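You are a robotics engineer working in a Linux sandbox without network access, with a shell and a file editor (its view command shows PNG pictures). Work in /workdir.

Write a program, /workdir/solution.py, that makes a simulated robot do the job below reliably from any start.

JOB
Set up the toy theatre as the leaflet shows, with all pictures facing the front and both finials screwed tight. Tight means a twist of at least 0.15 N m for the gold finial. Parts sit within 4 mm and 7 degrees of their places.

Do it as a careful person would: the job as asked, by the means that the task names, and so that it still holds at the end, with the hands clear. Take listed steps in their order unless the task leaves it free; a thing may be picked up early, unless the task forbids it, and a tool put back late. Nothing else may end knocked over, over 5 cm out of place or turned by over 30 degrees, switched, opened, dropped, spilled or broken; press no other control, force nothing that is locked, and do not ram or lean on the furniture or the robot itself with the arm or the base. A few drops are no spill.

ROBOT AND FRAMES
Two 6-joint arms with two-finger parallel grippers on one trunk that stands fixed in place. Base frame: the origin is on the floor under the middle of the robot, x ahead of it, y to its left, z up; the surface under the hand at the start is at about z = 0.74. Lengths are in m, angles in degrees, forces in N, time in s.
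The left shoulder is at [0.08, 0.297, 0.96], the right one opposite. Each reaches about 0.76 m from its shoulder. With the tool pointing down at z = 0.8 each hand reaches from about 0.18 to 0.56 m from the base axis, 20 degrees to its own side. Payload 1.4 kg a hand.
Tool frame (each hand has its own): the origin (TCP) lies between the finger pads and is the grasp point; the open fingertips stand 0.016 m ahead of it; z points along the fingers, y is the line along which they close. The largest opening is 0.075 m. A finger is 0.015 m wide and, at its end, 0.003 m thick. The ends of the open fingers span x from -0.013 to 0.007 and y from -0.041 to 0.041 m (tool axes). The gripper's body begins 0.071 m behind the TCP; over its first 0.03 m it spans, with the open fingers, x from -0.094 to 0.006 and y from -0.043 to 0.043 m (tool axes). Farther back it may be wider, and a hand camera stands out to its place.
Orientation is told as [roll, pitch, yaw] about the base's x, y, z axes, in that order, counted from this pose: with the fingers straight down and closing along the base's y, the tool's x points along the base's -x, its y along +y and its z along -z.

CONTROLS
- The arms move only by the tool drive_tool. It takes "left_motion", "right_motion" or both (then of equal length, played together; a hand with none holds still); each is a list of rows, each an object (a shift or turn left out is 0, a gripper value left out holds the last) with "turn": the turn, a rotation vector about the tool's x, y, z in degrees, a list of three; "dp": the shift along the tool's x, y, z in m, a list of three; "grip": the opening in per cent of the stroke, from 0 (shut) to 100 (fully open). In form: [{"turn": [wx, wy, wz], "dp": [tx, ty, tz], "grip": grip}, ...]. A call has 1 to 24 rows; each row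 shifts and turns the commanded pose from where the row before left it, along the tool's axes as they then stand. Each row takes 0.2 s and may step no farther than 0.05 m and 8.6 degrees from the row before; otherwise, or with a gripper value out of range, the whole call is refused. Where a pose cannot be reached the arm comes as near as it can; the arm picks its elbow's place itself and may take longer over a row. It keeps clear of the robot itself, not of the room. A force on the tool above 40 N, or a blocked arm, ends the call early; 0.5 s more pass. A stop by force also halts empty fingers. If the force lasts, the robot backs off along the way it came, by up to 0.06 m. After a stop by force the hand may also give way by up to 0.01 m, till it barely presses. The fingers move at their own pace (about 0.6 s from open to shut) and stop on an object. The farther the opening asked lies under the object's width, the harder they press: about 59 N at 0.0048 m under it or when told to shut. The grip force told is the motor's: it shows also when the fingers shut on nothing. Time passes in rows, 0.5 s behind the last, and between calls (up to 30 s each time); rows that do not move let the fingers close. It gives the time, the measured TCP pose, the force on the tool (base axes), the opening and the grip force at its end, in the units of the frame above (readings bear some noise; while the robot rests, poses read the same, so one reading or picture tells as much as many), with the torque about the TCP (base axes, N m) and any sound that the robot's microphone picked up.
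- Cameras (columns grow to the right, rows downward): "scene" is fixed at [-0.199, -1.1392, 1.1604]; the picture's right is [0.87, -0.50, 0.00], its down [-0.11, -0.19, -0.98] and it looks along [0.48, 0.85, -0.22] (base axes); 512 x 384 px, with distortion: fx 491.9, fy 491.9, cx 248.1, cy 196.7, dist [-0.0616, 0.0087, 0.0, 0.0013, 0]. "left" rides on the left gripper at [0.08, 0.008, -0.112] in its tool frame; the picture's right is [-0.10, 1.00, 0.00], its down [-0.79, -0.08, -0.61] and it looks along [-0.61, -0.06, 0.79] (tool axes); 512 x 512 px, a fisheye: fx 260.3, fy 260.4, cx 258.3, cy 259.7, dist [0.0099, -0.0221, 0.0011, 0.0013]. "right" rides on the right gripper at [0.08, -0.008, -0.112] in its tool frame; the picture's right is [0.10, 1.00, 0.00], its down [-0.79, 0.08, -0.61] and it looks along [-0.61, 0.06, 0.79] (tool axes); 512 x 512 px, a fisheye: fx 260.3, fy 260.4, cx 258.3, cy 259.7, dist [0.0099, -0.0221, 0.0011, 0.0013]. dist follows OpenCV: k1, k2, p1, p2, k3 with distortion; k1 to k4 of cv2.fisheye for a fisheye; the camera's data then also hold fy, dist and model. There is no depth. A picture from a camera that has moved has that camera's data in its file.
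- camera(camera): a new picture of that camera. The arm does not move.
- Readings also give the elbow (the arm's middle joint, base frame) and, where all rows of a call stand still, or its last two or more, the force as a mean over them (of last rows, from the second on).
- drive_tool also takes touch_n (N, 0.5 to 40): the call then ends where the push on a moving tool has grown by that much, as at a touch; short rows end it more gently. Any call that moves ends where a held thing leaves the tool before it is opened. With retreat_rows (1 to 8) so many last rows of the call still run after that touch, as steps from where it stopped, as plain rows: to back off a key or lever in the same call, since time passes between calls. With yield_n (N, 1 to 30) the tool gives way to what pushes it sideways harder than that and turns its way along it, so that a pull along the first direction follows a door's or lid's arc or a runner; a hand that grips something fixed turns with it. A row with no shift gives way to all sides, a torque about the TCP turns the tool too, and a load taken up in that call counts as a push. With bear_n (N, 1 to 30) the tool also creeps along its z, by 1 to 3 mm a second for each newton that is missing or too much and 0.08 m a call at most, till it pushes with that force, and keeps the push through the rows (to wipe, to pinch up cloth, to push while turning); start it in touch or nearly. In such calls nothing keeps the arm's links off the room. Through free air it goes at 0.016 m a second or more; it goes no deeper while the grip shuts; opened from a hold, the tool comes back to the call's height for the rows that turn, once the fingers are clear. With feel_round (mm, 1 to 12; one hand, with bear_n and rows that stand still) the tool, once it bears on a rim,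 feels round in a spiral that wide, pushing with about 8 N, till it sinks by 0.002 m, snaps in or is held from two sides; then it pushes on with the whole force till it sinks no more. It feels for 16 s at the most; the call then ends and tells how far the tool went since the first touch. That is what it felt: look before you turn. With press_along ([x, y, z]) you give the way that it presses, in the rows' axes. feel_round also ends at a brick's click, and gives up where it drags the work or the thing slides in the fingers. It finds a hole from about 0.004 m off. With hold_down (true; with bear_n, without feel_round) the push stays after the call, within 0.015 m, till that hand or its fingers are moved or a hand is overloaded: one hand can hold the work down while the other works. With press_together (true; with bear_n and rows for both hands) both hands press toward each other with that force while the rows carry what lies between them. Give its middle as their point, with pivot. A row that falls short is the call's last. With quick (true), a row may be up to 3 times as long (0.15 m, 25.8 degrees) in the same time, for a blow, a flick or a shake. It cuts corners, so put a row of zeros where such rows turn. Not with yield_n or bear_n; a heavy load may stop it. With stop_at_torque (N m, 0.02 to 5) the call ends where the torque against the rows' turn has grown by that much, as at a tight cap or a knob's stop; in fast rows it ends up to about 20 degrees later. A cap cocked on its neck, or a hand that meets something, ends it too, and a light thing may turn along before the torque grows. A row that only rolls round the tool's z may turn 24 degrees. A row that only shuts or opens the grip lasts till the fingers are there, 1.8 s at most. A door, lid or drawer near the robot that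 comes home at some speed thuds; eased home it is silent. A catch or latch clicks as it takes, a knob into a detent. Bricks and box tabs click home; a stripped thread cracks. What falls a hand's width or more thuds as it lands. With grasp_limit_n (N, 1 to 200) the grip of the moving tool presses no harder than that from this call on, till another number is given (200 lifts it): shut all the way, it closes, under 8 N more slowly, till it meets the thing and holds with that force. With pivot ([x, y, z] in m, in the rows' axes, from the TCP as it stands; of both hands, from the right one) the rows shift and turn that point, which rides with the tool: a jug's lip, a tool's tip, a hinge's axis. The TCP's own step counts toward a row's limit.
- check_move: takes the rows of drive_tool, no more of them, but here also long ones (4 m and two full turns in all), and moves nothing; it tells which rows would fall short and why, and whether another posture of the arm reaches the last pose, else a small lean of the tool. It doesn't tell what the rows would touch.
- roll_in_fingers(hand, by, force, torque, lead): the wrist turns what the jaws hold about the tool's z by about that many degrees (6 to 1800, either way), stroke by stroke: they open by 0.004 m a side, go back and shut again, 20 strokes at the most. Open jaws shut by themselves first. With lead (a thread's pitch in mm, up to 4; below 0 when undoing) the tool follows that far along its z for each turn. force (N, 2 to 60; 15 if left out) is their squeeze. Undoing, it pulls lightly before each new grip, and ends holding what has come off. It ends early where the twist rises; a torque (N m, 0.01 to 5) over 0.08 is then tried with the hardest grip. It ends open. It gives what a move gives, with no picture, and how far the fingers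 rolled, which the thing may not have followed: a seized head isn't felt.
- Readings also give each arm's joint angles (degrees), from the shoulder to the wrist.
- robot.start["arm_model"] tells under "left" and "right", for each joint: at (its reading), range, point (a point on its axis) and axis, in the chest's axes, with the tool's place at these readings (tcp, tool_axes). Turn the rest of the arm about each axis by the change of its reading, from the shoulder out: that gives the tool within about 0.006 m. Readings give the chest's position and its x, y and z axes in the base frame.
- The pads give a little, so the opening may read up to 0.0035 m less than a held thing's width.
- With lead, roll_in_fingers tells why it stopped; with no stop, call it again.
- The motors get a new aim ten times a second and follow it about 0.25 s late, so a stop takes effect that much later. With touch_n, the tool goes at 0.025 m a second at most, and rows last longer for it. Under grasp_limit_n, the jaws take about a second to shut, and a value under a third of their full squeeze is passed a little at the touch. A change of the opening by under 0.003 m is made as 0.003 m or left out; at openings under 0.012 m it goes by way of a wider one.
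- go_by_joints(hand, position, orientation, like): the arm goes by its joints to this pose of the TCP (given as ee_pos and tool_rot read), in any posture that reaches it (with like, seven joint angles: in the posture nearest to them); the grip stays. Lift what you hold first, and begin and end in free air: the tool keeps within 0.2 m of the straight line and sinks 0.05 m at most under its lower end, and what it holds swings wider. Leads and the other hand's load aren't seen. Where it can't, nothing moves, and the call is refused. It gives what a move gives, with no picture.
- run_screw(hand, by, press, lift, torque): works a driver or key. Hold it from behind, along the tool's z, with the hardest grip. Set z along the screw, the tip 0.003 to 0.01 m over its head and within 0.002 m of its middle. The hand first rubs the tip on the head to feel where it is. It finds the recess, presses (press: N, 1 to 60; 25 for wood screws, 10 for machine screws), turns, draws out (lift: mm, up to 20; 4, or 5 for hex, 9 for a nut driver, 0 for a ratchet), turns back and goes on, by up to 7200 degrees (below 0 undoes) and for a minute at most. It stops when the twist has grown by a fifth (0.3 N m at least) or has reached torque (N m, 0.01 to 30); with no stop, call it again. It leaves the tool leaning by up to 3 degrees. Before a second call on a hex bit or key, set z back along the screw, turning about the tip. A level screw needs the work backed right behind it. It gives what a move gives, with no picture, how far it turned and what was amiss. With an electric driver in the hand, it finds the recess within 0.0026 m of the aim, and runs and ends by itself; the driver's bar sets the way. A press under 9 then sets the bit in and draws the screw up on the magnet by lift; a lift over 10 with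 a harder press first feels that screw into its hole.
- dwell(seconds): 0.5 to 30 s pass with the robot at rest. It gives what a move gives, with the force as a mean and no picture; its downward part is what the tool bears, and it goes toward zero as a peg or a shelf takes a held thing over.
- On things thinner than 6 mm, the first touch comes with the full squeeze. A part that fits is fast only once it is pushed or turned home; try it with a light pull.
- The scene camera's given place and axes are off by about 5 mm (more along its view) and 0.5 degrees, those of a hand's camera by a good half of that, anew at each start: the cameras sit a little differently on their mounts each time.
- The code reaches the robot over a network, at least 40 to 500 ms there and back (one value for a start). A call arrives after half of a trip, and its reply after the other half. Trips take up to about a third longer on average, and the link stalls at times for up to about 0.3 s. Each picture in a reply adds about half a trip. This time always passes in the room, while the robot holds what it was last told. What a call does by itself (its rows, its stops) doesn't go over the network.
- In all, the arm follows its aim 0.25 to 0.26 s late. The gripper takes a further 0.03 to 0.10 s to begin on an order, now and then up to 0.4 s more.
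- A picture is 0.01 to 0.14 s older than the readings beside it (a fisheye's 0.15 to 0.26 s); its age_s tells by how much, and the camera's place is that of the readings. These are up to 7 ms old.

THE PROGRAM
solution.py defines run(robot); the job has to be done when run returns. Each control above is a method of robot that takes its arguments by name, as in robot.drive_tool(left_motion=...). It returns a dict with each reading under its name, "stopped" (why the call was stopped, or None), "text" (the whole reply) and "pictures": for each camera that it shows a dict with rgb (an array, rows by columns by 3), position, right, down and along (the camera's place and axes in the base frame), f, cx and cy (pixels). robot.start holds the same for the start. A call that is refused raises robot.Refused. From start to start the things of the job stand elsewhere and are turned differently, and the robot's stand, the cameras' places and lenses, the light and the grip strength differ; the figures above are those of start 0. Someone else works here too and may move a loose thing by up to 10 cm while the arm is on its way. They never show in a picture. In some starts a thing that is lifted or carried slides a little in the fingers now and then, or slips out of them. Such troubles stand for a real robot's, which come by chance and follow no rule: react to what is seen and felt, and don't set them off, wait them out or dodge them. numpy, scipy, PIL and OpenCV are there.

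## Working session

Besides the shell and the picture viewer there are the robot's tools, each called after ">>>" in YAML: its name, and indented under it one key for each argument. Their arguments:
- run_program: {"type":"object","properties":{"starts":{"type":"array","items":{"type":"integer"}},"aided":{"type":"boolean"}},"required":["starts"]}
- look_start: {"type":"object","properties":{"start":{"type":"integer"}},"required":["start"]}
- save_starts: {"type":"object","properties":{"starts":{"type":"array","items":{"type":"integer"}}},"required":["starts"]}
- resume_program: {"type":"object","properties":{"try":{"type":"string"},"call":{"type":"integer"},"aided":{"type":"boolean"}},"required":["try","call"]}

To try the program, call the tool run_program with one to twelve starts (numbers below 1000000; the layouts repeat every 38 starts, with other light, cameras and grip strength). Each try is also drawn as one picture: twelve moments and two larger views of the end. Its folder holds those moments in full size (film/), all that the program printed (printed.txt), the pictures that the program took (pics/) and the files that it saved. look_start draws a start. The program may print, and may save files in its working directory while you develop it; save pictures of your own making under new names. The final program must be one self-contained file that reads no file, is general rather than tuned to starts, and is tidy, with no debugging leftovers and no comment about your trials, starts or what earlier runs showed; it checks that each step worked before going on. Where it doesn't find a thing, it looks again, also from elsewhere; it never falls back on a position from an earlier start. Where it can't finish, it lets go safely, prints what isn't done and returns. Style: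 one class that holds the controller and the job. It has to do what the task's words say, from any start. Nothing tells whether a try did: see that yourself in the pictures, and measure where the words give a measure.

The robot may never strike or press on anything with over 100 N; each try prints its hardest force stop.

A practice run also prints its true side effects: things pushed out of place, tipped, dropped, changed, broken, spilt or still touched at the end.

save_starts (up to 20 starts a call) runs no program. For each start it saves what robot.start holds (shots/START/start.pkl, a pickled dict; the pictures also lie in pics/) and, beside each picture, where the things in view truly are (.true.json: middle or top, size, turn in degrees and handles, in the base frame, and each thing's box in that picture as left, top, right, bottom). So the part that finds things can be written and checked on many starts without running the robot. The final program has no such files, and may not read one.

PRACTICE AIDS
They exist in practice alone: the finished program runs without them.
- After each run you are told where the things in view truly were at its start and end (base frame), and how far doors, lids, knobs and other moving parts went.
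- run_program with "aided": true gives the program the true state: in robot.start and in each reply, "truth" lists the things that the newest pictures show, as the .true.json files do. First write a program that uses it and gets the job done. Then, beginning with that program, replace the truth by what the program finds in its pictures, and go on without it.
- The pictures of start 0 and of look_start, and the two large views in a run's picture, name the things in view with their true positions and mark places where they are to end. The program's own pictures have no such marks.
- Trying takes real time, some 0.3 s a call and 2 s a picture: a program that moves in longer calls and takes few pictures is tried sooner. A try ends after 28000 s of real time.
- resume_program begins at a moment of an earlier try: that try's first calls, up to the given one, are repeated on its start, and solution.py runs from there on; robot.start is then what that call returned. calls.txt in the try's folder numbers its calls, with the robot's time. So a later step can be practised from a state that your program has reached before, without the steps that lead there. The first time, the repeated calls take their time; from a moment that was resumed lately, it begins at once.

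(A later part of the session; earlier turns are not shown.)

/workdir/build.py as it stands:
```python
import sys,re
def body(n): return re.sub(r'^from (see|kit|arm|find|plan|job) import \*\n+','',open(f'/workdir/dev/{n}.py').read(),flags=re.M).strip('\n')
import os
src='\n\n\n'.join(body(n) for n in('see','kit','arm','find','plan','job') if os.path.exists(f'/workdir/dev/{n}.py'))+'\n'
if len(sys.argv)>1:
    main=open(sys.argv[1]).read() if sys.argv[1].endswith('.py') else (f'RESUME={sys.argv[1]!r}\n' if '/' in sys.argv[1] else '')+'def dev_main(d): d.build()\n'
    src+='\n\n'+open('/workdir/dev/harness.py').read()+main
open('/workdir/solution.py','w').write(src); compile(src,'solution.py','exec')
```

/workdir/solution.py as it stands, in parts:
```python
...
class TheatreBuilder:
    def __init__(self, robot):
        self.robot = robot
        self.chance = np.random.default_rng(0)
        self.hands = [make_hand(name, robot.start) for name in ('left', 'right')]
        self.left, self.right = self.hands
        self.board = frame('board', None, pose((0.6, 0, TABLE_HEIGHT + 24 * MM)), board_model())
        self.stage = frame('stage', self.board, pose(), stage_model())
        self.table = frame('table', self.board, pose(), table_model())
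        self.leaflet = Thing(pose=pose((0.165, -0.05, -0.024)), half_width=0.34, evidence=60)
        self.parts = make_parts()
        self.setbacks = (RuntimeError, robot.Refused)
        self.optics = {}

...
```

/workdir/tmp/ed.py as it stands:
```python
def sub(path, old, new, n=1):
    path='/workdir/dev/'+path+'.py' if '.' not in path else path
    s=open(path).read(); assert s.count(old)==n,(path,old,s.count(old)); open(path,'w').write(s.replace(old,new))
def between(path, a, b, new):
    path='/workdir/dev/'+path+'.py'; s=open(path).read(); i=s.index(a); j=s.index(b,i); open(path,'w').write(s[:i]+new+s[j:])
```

```bash
cd /workdir && sed -n 1700,2000p solution.py
```

```text
        tools = shifted(goal, distances[:, None] * way)
        joints, spare = joints_for(hand, tools)
        gaps = gaps_in(self.room(), *arm_balls(hand, joints, tools, self.balls(hand)))
        return distances[np.argmax(np.cumprod((spare > 2 * DEG) & (gaps > 0)) * np.minimum(gaps, 0.018) - 0.02 * distances)]

    def withdraw(self, hand):
        """Takes the hand straight out from between things: upward with its load, else backward."""
        way = Z if hand.held else way_out(hand.tool.pose)
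        self.move(hand, shifted(hand.tool.pose, self.standoff(hand, hand.tool.pose, way) * way))

    def doubt(self, part, hands, scale):
        """How far the part may be from where it was last seen."""
        upright = world(part)[2, 2] > 0.98
        if self.holder(part):
            slip = scale * (1 if any(part is not hand.held for hand in hands) else 0.15)
            tips = 0.2 * scale if part.kind == 'finial' else (0.8, 2.5 * slip, 0.8)
            roll = 4 * scale * (part.kind == 'post' and self.holder(part).width < 7 * MM)
            return np.c_[spread_about(part, (1.5 * slip, 0.4, 1.5 * slip), tips, world(part.parent)),
                         spread_about(part, 0, roll, world(part))[:, 5]]
        if part.kind == 'finial' and upright:
            return spread_about(part, 1.5 * scale, 0.2)
        if part.kind in ('cutout', 'post') and upright:
            return spread_about(part, 0.5 * scale, scale * np.array([1.5 if part.kind == 'post' else 0.4, 2, 0.7]), world(part))
        return spread_about(part, 1.5 * scale, 2 * scale)

    def guesses(self, part, before, share):
        """Other poses that the part may have taken: shifted, sunk into its place, tipped there, leaning in its rack."""
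        others = [world(part.parent) @ before] if share < 0.7 else []
        if self.holder(part):
            return others
        if length(self.misses(part)).max() < 0.02:
            tips = pose(part.feet) @ turned(np.outer((-6, 6), X) * DEG) @ pose(-part.feet)
            others += [self.target(part), *self.target(part) @ tips][:3 if part.kind == 'cutout' else 1]
        elif part.kind == 'cutout' and world(part)[2, 2] > 0.98:
            others += [self.board.pose @ part.homes[0] @ turned(angle * DEG * Y) for angle in (-4, 4)]
        return others

    def upsets(self, part, before, result):
        """Quite different poses, which take strong evidence: mixed up with the present one, or turned in the fingers."""
        share, count = result.share[part.name], result.count[part.name]
        others = [*world(part) @ part.mixups[1:]] if share < 0.7 else []
        if self.holder(part) and share < 0.45 and count > 50:
            others += [part.parent.pose @ turned(angle * DEG * Y) @ before for angle in (-50, -25, 25, 50)]
        return others

    def confirm(self, part, before, hands, result):
        """Tries whether the result's views show the part better in another pose; says whether they then show it."""
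        if result.good:
            for guess in self.guesses(part, before, result.share[part.name]):
                self.refit(part, result, guess, self.doubt(part, hands, 3), 0.12 if self.holder(part) else 0.04)
            for guess in self.upsets(part, before, result):
                self.refit(part, result, guess, self.doubt(part, hands, 3 if self.holder(part) else 2), 0.18, 0.62)
        return result.good and shows(result, part, 0.52 if part.kind in ('post', 'arch') else 0.4)

    def glance(self, part, hands, scale=1):
        """Looks at the part and brings its pose up to date, looking again round about if need be; says whether it shows."""
        before = part.pose
        for doubt in (scale, 6):
            bearers = [(each, self.doubt(each, hands, 0.5)) for each in part.bearers if each.parent is self.stage]
            result = self.look(hands, [(part, self.doubt(part, hands, doubt)), *bearers])
            if self.confirm(part, before, hands, result):
                if not alike(part.model, before, part.pose, 0.35):
                    raise RuntimeError(f'the {part.name} has moved')
                return True
            part.pose = before
        return False

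    def watch(self, part, hands, scale=1):
        if not self.glance(part, hands, scale):
            raise RuntimeError(f"the {part.name} isn't seen where it should be")

    def squeeze(self, hand, width, name):
        """Shuts the hand on a thing of this width."""
        self.set_opening(hand, 0)
        hand.width = width
        if abs(hand.opening - width + MM) > 2.5 * MM + 0.1 * width:
            raise RuntimeError(f'the fingers missed the {name}')

    def close_in(self, part, hold, grip, way, start, hands):
        """Brings the open hand from this distance to its hold on the part, looking as it goes, and takes the part."""
        def short_of(distance):
            goal = world(part) @ grip
            return shifted(goal, distance * way(goal))

        hand = hold.hand
        self.reach(hand, short_of(start))
        for distance in (*np.arange(start - 0.02, 0.012, -0.025), 0):
            self.watch(part, hands)
            goal = short_of(0)[None]
            if gaps_in(self.room([part]), *arm_balls(hand, joints_for(hand, goal)[0], goal, self.balls(hand)), 9 * MM)[0] < -0.5 * MM:
                raise RuntimeError(f'the fingers have no room at the {part.name}')
            self.move(hand, short_of(distance))
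        self.watch(part, hands)
        if length(hand.tool.pose[:3, 3] - short_of(0)[:3, 3]) > 2 * MM:
            self.move(hand, short_of(0))
        self.squeeze(hand, hold.width, part.name)
        slide = twist_to(hold.pose, inverse(world(part)) @ hand.tool.pose) * (1, 0, 1, 0, 1, 0)
        part.parent, part.pose, hand.held = hand.tool, inverse(nudge(hold.pose, slide)), part

    def take(self, part, hold):
        """Takes the part where it lies; if it has to be taken again, other holds are preferred."""
        part.grips.costs += 0.8 * (length(twist_to(hold.pose, part.grips.poses) * (1, 1, 1, 0.05, 0.05, 0.05)) < 0.025)
        hand, goal = hold.hand, world(part) @ hold.skew @ hold.pose
        self.set_opening(hand, hold.width + 2 * hold.slack)
        self.close_in(part, hold, hold.skew @ hold.pose, way_out, self.standoff(hand, goal, way_out(goal)), [hand])

    def lift(self, part, hand):
        """Lifts the part that the hand has just taken, rocking it if it sticks in a slot."""
        start, angles = hand.tool.pose, np.arange(24)[:, None] * 30 * DEG
        height = self.standoff(hand, start, Z)
        for rock in (0, 4, 7):
            if rock:
                self.move(hand, start)
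                self.sweep(hand, shifted(start, rock * MM * spin(angles * Z) @ X + angles / angles.max() * 0.014 * Z))
            self.move(hand, shifted(start, height * Z))
            if hand.tool.pose[2, 3] > start[2, 3] + height - 0.014:
                return
        self.move(hand, start)
        self.let_go(hand, self.board)
        raise RuntimeError(f'the {part.name} sticks')

    def hand_over(self, part, giver, hold):
        self.reach(giver, hold.meeting @ inverse(part.pose))
        self.set_opening(hold.hand, hold.width + 0.02)
        self.close_in(part, hold, hold.pose, lambda tool: -tool[:3, 2], 0.05, self.hands)
        giver.held = None
        self.set_opening(giver, giver.width + 0.02)
        self.move(giver, giver.tool.pose @ pose(-0.05 * Z))

    def let_go(self, hand, parent):
        attach(hand.held, parent)
        hand.held = None
        self.set_opening(hand, hand.width + 9 * MM)

    def set_down(self, hand, spot):
        """Puts the hand's load down on the board in this pose."""
        part = hand.held
        goal = spot @ inverse(part.pose)
        self.reach(hand, shifted(goal, self.standoff(hand, goal, Z) * Z))
        for height in (0.015, -1.5 * MM):
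            self.glance(part, [hand])
            self.move(hand, shifted(spot, height * Z) @ inverse(part.pose), 0.004)
        self.let_go(hand, self.board)
        part.pose = inverse(self.board.pose) @ spot
        self.withdraw(hand)

    def shelve(self, part, limit=np.inf):
        """Puts the part aside if it costs less than this limit to install it that way; says whether it did."""
        cost, hold, spot = self.shelf(part)
        if cost < limit:
            self.take(part, hold)
            self.lift(part, hold.hand)
            self.set_down(hold.hand, spot)
        return cost < limit

    def handle_hold(self, hand, pull):
        """The best hold on the board's handle for this pull, and its cost."""
        grips, costs = handle_grips(hand), 0
        for place in (self.board.pose, self.swung(hand, 1.15 * pull)):
            with supposing((self.board, None, place)):
                costs = costs + grip_costs(hand, self.board, grips, place, self.room([self.board]), 0.008)
        return costs.min(), Thing(pose=grips.poses[costs.argmin()], width=grips.widths[0])

    def drag_board(self, hand, pull):
        """Swings one end of the board toward the robot, or back, by its handle."""
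        cost, hold = self.handle_hold(hand, pull)
        if cost == np.inf:
            raise RuntimeError(f"the {hand.name} hand can't take the board by its handle")
        goal, sliding = self.pulled(hand) + pull, [(self.board, spread_flat(3, 0.6))]
        self.set_opening(hand, hold.width + 0.016)
        grip = self.board.pose @ hold.pose
        way = way_out(grip)
        self.reach(hand, shifted(grip, self.standoff(hand, grip, way) * way))
        for distance in (0.025, 0):
            self.look([hand])
            self.move(hand, shifted(grip, distance * way))
        self.squeeze(hand, hold.width, "board's handle")
        for _ in range(24):
            step = np.clip(goal - self.pulled(hand), -0.02, 0.02)
            if abs(step) < 6 * MM or length(hand.aim[:3, 3] - hand.read[:3, 3]) > 0.07:
                break
            self.glide(hand, self.swung(hand, step) @ inverse(self.board.pose) @ hand.aim, 0.003)
            self.board.pose = self.swung(hand, (hold.pose - inverse(self.board.pose) @ hand.tool.pose)[0, 3])
            self.look([hand], sliding)
        self.move(hand, self.board.pose @ hold.pose, 0.003)
        self.set_opening(hand, hold.width + 0.016)
        self.withdraw(hand)
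        self.look(self.face_stage(60 * DEG), sliding)
        if abs(goal - self.pulled(hand)) > 0.025:
            raise RuntimeError("the board doesn't follow the hand")

    def face_stage(self, elevation, apart=()):
        """Points the cameras at the stage and what stands on it, not from the places 'apart'; returns the hands that see it."""
        points = np.concatenate([apply(world(node), node.model.skin[::150]) for node in self.nodes()
                                 if self.stage in (node, node.parent)])
        hands = []
        for hand in self.hands:
            self.shut_idle(hand)
            if self.aim(hand, points, 0.32, elevation, [*apart, *(world(each.eye)[:3, 3] for each in hands)]):
                hands.append(hand)
        return hands or self.hands

    def pull_board(self, hand, pull):
        """Brings the board nearer, or takes it back; what its front edge would push off the table is put aside first."""
        for part in self.scattered():
            if part.parent is not None:
                skin = apply(inverse(self.board.pose) @ world(part), part.model.skin)
                low = skin[(skin[:, 2] < -0.021) & (skin[:, 0] < -0.17)]
                if (pull * (hand.side * low[:, 1] + HANDLE_Y) / (2 * HANDLE_Y) > 0.012).any():
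                    self.shelve(part)
        self.drag_board(hand, pull)
        self.search(self.scattered())

    def return_board(self):
        for hand in self.hands:
            if self.pulled(hand) > 0.025 and not hand.held:
                self.drag_board(hand, -self.pulled(hand))

    def make_way(self, part, cost):
        """Rearranges things if the part then costs clearly less to install; says whether it did."""
        if part.kind != 'cutout' and self.shelve(part, cost - DETOUR_COST):
            return True
        for other in self.scattered():
            if other is not part and other.parent in (self.board, self.table):
                with supposing((other, None, other.pose)):
                    easier = self.plan(part)[0] < cost - 2 * DETOUR_COST
                if easier and self.shelve(other):
                    return True
        return self.swing_board(cost, lambda: self.plan(part)[0])

    def swing_board(self, cost, reckon):
        """Swings the board if a cost, reckoned anew for that, then comes clearly down; says whether it did."""
        offers = [(cost, None, 0)]
        for hand in self.hands:
            for pull in (0.06, 0.11, 0.16, -self.pulled(hand)):
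                if abs(pull) > 0.04 and sum(map(self.pulled, self.hands)) + pull < 0.24:
                    with supposing((self.board, None, self.swung(hand, pull))):
                        then = reckon()
                    offers.append((then + DETOUR_COST + 15 * max(pull, 0) + 0.3 * self.handle_hold(hand, pull)[0], hand, pull))
        _, hand, pull = min(offers, key=lambda offer: offer[0])
        if hand:
            self.pull_board(hand, pull)
        return hand is not None

    # ------------------------------------------------------------ fitting parts

    def misses(self, part):
        """How far the part's feet are from their places, in the stage's axes."""
        return (apply(world(part), part.feet) - apply(self.target(part), part.feet)) @ world(self.stage)[:3, :3]

    def slant(self, part):
        """How far the part is turned from its place."""
        miss = inverse(self.target(part)) @ world(part)
        return np.arccos(min(1, miss[2, 2])) if part.kind == 'finial' else length(spin_of(miss[:3, :3]))

    def engaged(self, part):
        """Whether the part stands free in its opening or on its stud."""
        near = (np.abs(self.misses(part)) < (0.006, 0.006, 0.01)).all()
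        return near and self.slant(part) < 20 * DEG and not self.holder(part)

    def seated(self, part):
        misses = self.misses(part)
        return np.abs(misses[:, 2]).max() < 3.5 * MM and length(misses[:, :2]).max() < 4 * MM and self.slant(part) < 6 * DEG

    def leans(self, part):
        """Whether the part is a cutout that has tipped in the play of its slot."""
        middle = part.model.middle
        return part.kind == 'cutout' and length(apply(world(part), middle) - apply(self.target(part), middle)) > 3 * MM

    def above(self, part, height):
        """The pose of the tool that holds the part at this height over its place."""
        return shifted(self.target(part), height * Z) @ inverse(part.pose)

    def stand_by(self, part, hand, tools):
        """Sends the other hand to watch the part's place, clear of these poses of the tool; returns the hands that see it."""
        watcher = self.other(hand)
        middles, radii = arm_balls(hand, joints_for(hand, tools)[0], tools, self.balls(hand))
        points = np.r_[apply(self.target(part), part.feet) + part.depth * Z, apply(world(part), part.model.skin[::200])]
        self.shut_idle(watcher)
        if self.aim(watcher, points, 0.19, 35 * DEG, [world(hand.eye)[:3, 3]], [(each[None], radii) for each in middles]):
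            return [hand, watcher]
        self.park(watcher)
        return [hand]

    def touch(self, part, hand, hands, offset, look):
        """Lifts the part a little and sets it straight down, aiming this far from its place; returns where its feet come to rest."""
        def aimed(height):
            return shifted(self.above(part, height), world(self.stage)[:3, :2] @ offset[:2])

        self.move(hand, aimed(part.depth + 7 * MM), 0.004)
        if look:
            self.watch(part, hands)
        self.move(hand, aimed(offset[2]), 0.002)
        self.watch(part, hands)
        return self.misses(part)

    def press_home(self, part, hand, hands):
        """Presses the part down, rocking it if it sticks; says whether it went in."""
        angles = np.arange(24)[:, None] * 30 * DEG
        for press, rock in ((4, 0), (4, 2.5), (10, 4)):
            if rock:
```

```bash
cd /workdir && sed -n 2000,2300p solution.py
```

```text
            if rock:
                rocks = pose((rock * spin(angles * Z) @ X - press * Z) * MM, spin(0.4 * rock * DEG * np.sin(1.5 * angles) * Z))
                self.sweep(hand, self.target(part) @ rocks @ inverse(part.pose))
            self.move(hand, self.above(part, -press * MM), 0.002)
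            self.watch(part, hands)
            if self.misses(part)[:, 2].max() < 2.5 * MM:
                break
        return self.misses(part)[:, 2].max() < part.depth / 2

    def peck(self, part, hand, hands):
        """Sets the part lightly on its opening till it goes in, learning from each miss and trying round about.

        A finial sinks so little that it first stands beside its bore on the stud, to show the height of a miss."""
        aim, sunk, drift = (part.depth - 3.5 * MM) * Z, part.depth - 1.5 * MM, np.zeros(3)
        if part.kind == 'finial':
            inward = -7 * MM * np.sign(part.place[1, 3]) * Y
            rim = np.clip(self.touch(part, hand, hands, aim + inward, True)[0, 2], *around(part.depth, 2.5 * MM))
            aim, sunk = (rim - 5 * MM) * Z, rim - 1.4 * MM
        for attempt in range(22):
            offset = 0.55 * MM * np.sqrt(max(attempt - 2, 0)) * spin(2.4 * attempt * Z) @ X - drift / (attempt + 0.7)
            misses = self.touch(part, hand, hands, aim + offset, part.bearers or attempt % 4 == 0)
            drift += np.clip(misses.mean(0) * (1, 1, 0) - offset, -3 * MM, 3 * MM)
            if misses[:, 2].max() < sunk and length(misses[:, :2]).max() < 6 * MM:
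                if part.kind == 'finial' or self.press_home(part, hand, hands):
                    return
                sunk -= 0.4 * MM
        if part.kind == 'finial':
            turns = self.stroke(hand, part, inverse(part.pose))
            self.sweep(hand, self.target(part) @ pose(part.depth * Z) @ turns[len(turns) // 6::-1] @ inverse(part.pose))
        raise RuntimeError(f"the {part.name} doesn't go in")

    def insert(self, part, hand):
        """Carries the part to its place and puts it in, or on its stud; returns the hands that see it."""
        turns = np.eye(4)[None]
        if part.kind == 'finial':
            turns = self.stroke(hand, part, inverse(part.pose))
            if len(turns) == 0:
                raise RuntimeError(f"the {hand.name} hand can't turn the {part.name}")
            start = inverse(turns[len(turns) // 6])
            part.pose, turns = part.pose @ start, turns[::4] @ start
        goal = self.above(part, part.depth)
        self.reach(hand, shifted(goal, self.standoff(hand, goal, Z) * Z))
        self.glance(part, [hand])
        hands = self.stand_by(part, hand, self.target(part) @ turns @ inverse(part.pose))
        self.watch(part, hands, 2)
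        for height in np.arange(self.misses(part)[:, 2].min() - 0.022, part.depth + 0.013, -0.022):
            self.move(hand, self.above(part, height))
            self.watch(part, hands)
        self.peck(part, hand, hands)
        return hands

    def regrip(self, part, hand, tool):
        """Shuts the fingers on the finial at this pose, or a little higher if they meet the arch as well."""
        for lift in (0, 2 * MM, 4 * MM):
            self.settle(hand, shifted(tool, lift * Z))
            self.squeeze(hand, hand.width, part.name)
            if hand.opening < hand.width:
                return
            self.set_opening(hand, FINIAL_OPENING)
        raise RuntimeError(f"the fingers don't get a clean hold on the {part.name}")

    def tighten(self, part, hand, tools):
        """Turns the finial through these poses, step by step, till it resists firmly; says whether it does."""
        def twist_at(tool):
            self.sweep(hand, tool[None])
            return hand.twist

        frictions = ndimage.median_filter([twist_at(tool) for tool in tools[1:]], 3, mode='mirror')
        self.sweep(hand, tools[::-1])
        self.regrip(part, hand, tools[0])
        twists = []
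        for tool, friction in zip(tools[1:], frictions):
            twists.append(twist_at(tool) - friction)
            if twists[-1] > FIRM_TWIST or np.sum(np.array(twists) > ENOUGH_TWIST) == 6:
                return True
        return False

    def screw(self, part, hand, hands):
        """Runs the finial that the hand holds on its stud down, stroke by stroke, and tightens it."""
        def stroke(press):
            stray = np.clip(self.misses(part)[0], (-3 * MM, -3 * MM, 0), (3 * MM, 3 * MM, THREAD_HEIGHT))
            return self.target(part) @ pose(stray - press * Z) @ turns @ grip

        def nearest(tools):
            return length(twist_to(hand.tool.pose, tools)[:, 3:]).argmin()

        grip = inverse(part.pose)
        turns = self.stroke(hand, part, grip)
        attach(part, self.stage)
        hand.held = None
        resists = self.sweep(hand, stroke(3 * MM)[nearest(stroke(0)):], stop_at_torque=0.12)
        grip = shallow(grip)
        for count in range(800 // len(turns)):
            self.set_opening(hand, FINIAL_OPENING)
            self.sweep(hand, stroke(0)[nearest(stroke(0))::-1])
            if resists or count % 2 == 0:
                self.watch(part, hands)
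            if not resists:
                self.regrip(part, hand, stroke(0)[0])
                resists = self.sweep(hand, stroke(1.5 * MM)[1:], stop_at_torque=0.12)
            elif self.tighten(part, hand, stroke(0)[:11]):
                self.set_opening(hand, FINIAL_OPENING)
                return
            else:
                resists = False
        raise RuntimeError(f"the {part.name} doesn't get tight")

    # ------------------------------------------------------------ the job

    def install(self, part):
        """Takes the part from wherever it is to its place, and checks that it sits there."""
        if part.parent is None:
            raise RuntimeError(f"the {part.name} isn't found")
        held = self.holder(part)
        if held or part.kind == 'finial' or not self.seated(part) or self.leans(part):
            engaged = self.engaged(part)
            cost, holds = self.plan(part)
            for _ in range(3):
                if cost < FAIR_COST or held or engaged and holds or not self.make_way(part, cost):
                    break
                cost, holds = self.plan(part)
            if not holds:
                if held:
                    self.put_away(part)
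                raise RuntimeError(f'no hand can take the {part.name} to its place')
            hand = holds[-1].hand
            if not held:
                self.take(part, holds[0])
            if not engaged or len(holds) > 1:
                if not held:
                    self.lift(part, holds[0].hand)
                for giver, taker in zip(holds, holds[1:]):
                    self.hand_over(part, giver.hand, taker)
                hands = self.insert(part, hand)
            elif part.kind == 'finial':
                self.park(self.other(hand))
                hands = [hand]
            else:
                hands = self.stand_by(part, hand, hand.tool.pose[None])
                self.watch(part, hands)
                self.press_home(part, hand, hands)
            if part.kind == 'finial':
                self.screw(part, hand, hands)
            else:
                self.move(hand, self.above(part, 0), 0.002)
                self.let_go(hand, self.stage)
            self.withdraw(hand)
            self.watch(part, hands)
            if not self.seated(part):
                raise RuntimeError(f"the {part.name} doesn't sit right")
        attach(part, self.stage)
        part.done = True

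    def put_away(self, part):
        """Sets the held part down on a free spot, on a side that it rests on if the hand can manage that."""
        hand = self.holder(part)
        grip = Thing(poses=inverse(part.pose)[None], widths=np.array([hand.width]), costs=np.zeros(1))
        room = self.room()
        for ups in (part.rests, [world(part)[2, :3]]):
            for spot in self.free_spots(part, ups):
                if grip_costs(hand, part, grip, spot, room, 4.5 * MM)[0] < np.inf:
                    return self.set_down(hand, spot)
        raise RuntimeError(f'there is no place to put the {part.name} down')

    def examine(self, part):
        """Has the other hand look how the part sits in the fingers that hold it."""
        hand = self.holder(part)
        self.shut_idle(self.other(hand))
        if self.aim(self.other(hand), apply(world(part), part.model.skin[::60]), 0.22, 35 * DEG, [world(hand.eye)[:3, 3]]):
            with suppress(RuntimeError):
                self.glance(part, self.hands, 3)

    def recover(self, part):
        """Frees the hands after a setback and finds the loose parts again."""
        near = [apply(world(each), each.model.middle) for each in self.parts
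                if each.parent and (each is part or self.holder(each))]
        for hand in self.hands:
            if hand.held and hand.opening < hand.width / 2:
                hand.held.parent, hand.held = None, None
            if not hand.held and hand.squeeze > 5 and hand.opening > 1.5 * MM:
                self.set_opening(hand, hand.opening + 9 * MM)
        for hand in sorted(self.hands, key=lambda hand: hand.held is not None):
            self.withdraw(hand)
            if hand.held and hand.held is not part:
                self.put_away(hand.held)
        if not self.look(self.face_stage(50 * DEG)).good:
            self.seek_board()
        if part and self.holder(part):
            self.examine(part)
        else:
            self.search([each for each in self.parts if not self.holder(each)
                         and (each is part or each.parent is None or each in self.scattered())], near)

    def persist(self, action, *part):
        """Does a step of the job, recovering from setbacks a few times; says whether there were any."""
        for attempt in range(5):
            try:
                if attempt:
                    self.recover(*part or [None])
                action(*part)
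                return attempt > 0
            except self.setbacks as setback:
                print('setback:', setback)
        raise RuntimeError('giving up')

    def misplaced(self, part):
        """Whether the part lies on the stage, or will be out of reach once the scenery stands."""
        x, y, _ = apply(inverse(world(self.stage)) @ world(part), part.model.skin).T
        behind = part.kind != 'finial' and ((x > 0) & (np.abs(y) < 0.2)).any()
        return ((np.abs(x) < 0.08) & (np.abs(y) < 0.11)).any() or behind and self.outlook(part) > 2 * FAIR_COST

    def clear_stage(self):
        for part in self.scattered():
            if part.parent is not None and self.misplaced(part) and not self.shelve(part):
                if self.swing_board(np.inf, lambda: self.shelf(part)[0]) and part.parent is not None:
                    self.shelve(part)

    def next_part(self):
        """The first part that isn't installed; of the two posts, one that can be taken, and the upper one."""
        waiting = [part for part in self.parts if not part.done]
        posts = [part for part in waiting if part.kind == 'post' and part.parent is not None]
        if waiting[0].kind != 'post' or len(posts) < 2:
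            return waiting[0]
        return min(posts, key=lambda post: (self.plan(post)[0] == np.inf, -apply(world(post), post.model.middle)[2]))

    def inspect(self):
        """Looks the installed parts over from several sides, and takes back those that don't sit right."""
        unseen = doubtful = parts = [part for part in self.parts if part.done]
        for part in parts:
            part.parent, part.pose = self.stage, part.place
        loose = [(part, self.doubt(part, self.hands, 1)) for part in parts]
        views, wings = [], apply(world(self.stage), [(0, y, z) for y in (-0.3, 0.3) for z in (0.15, 0.35)])
        for elevation in (30, 45, 20, 55):
            result = self.look(self.face_stage(elevation * DEG, [*wings, *(view.eye.pose[:3, 3] for view in views)]), loose)
            views += result.views if result.good else []
            if len(views) > 2:
                result = Thing(**vars(fit(views, self.nodes(), parts, loose)), views=views, good=True)
                unseen = [part for part in parts if not self.confirm(part, part.place, self.hands, result)]
                doubtful = [part for part in parts if part in unseen or not self.seated(part) or self.leans(part)]
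                if not doubtful or len(views) > 4:
                    break
        for part in doubtful:
            part.done = False
        if unseen:
            self.search(unseen)

    def stand_down(self):
        for hand in self.hands:
            with suppress(*self.setbacks):
                if hand.held or hand.squeeze < 5:
                    self.withdraw(hand)
                if hand.held:
                    self.put_away(hand.held)
        with suppress(*self.setbacks):
            self.return_board()
        for hand in self.hands:
            with suppress(*self.setbacks):
                self.park(hand)

    def prepare(self):
        self.find_board()
        for part in self.parts:
            part.grips = make_grips(part)
            if part.homes:
                part.parent, part.pose = self.board, part.homes[0]
        self.search(self.scattered())
        self.persist(self.clear_stage)

    def finished(self):
        return all(part.done for part in self.parts)

    def assemble(self):
        """Installs the parts in turn, and inspects the work after setbacks, before the frame closes it in and at the end."""
        for _ in range(2 * len(self.parts)):
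            part = self.next_part()
            troubled = self.persist(self.install, part)
            if self.finished():
                self.persist(self.return_board)
            if troubled or part.name == 'night sky' or self.finished():
                self.persist(self.inspect)
            if self.finished():
                return

    def build(self):
        try:
            self.prepare()
            self.assemble()
        except self.setbacks as setback:
            print(setback)
        self.stand_down()
        undone = [part.name for part in self.parts if not part.done]
        print('Not done: ' + ', '.join(undone) if undone else 'The theatre is set up.')


def run(robot):
    TheatreBuilder(robot).build()
```

```bash
cd /workdir && cat > tmp/e20.py <<'EOF'
from ed import *
sub('job', "self.setbacks = (RuntimeError, robot.Refused)", "self.setbacks = (RuntimeError, ValueError, robot.Refused)")
EOF
PYTHONPATH=tmp python tmp/e20.py && python build.py && python -m pyflakes solution.py 2>&1 | head; python -c "
import ast,re
s=open('solution.py').read()
t=ast.parse(s)
names=[n.name for n in ast.walk(t) if isinstance(n,ast.FunctionDef)]
print([n for n in names if len(re.findall(r'\b'+n+r'\b',s))<2])
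consts=[x.id for n in t.body if isinstance(n,ast.Assign) for tg in n.targets for x in ast.walk(tg) if isinstance(x,ast.Name)]
print([n for n in consts if len(re.findall(r'\b'+n+r'\b',s))<2])
print(max(map(len,s.splitlines())), 'open(' in s, 'truth' in s)
"; cp solution.py final_v1.py
```

```text
python3.13: No module named pyflakes
['run', '__init__']
[]
141 False False
```

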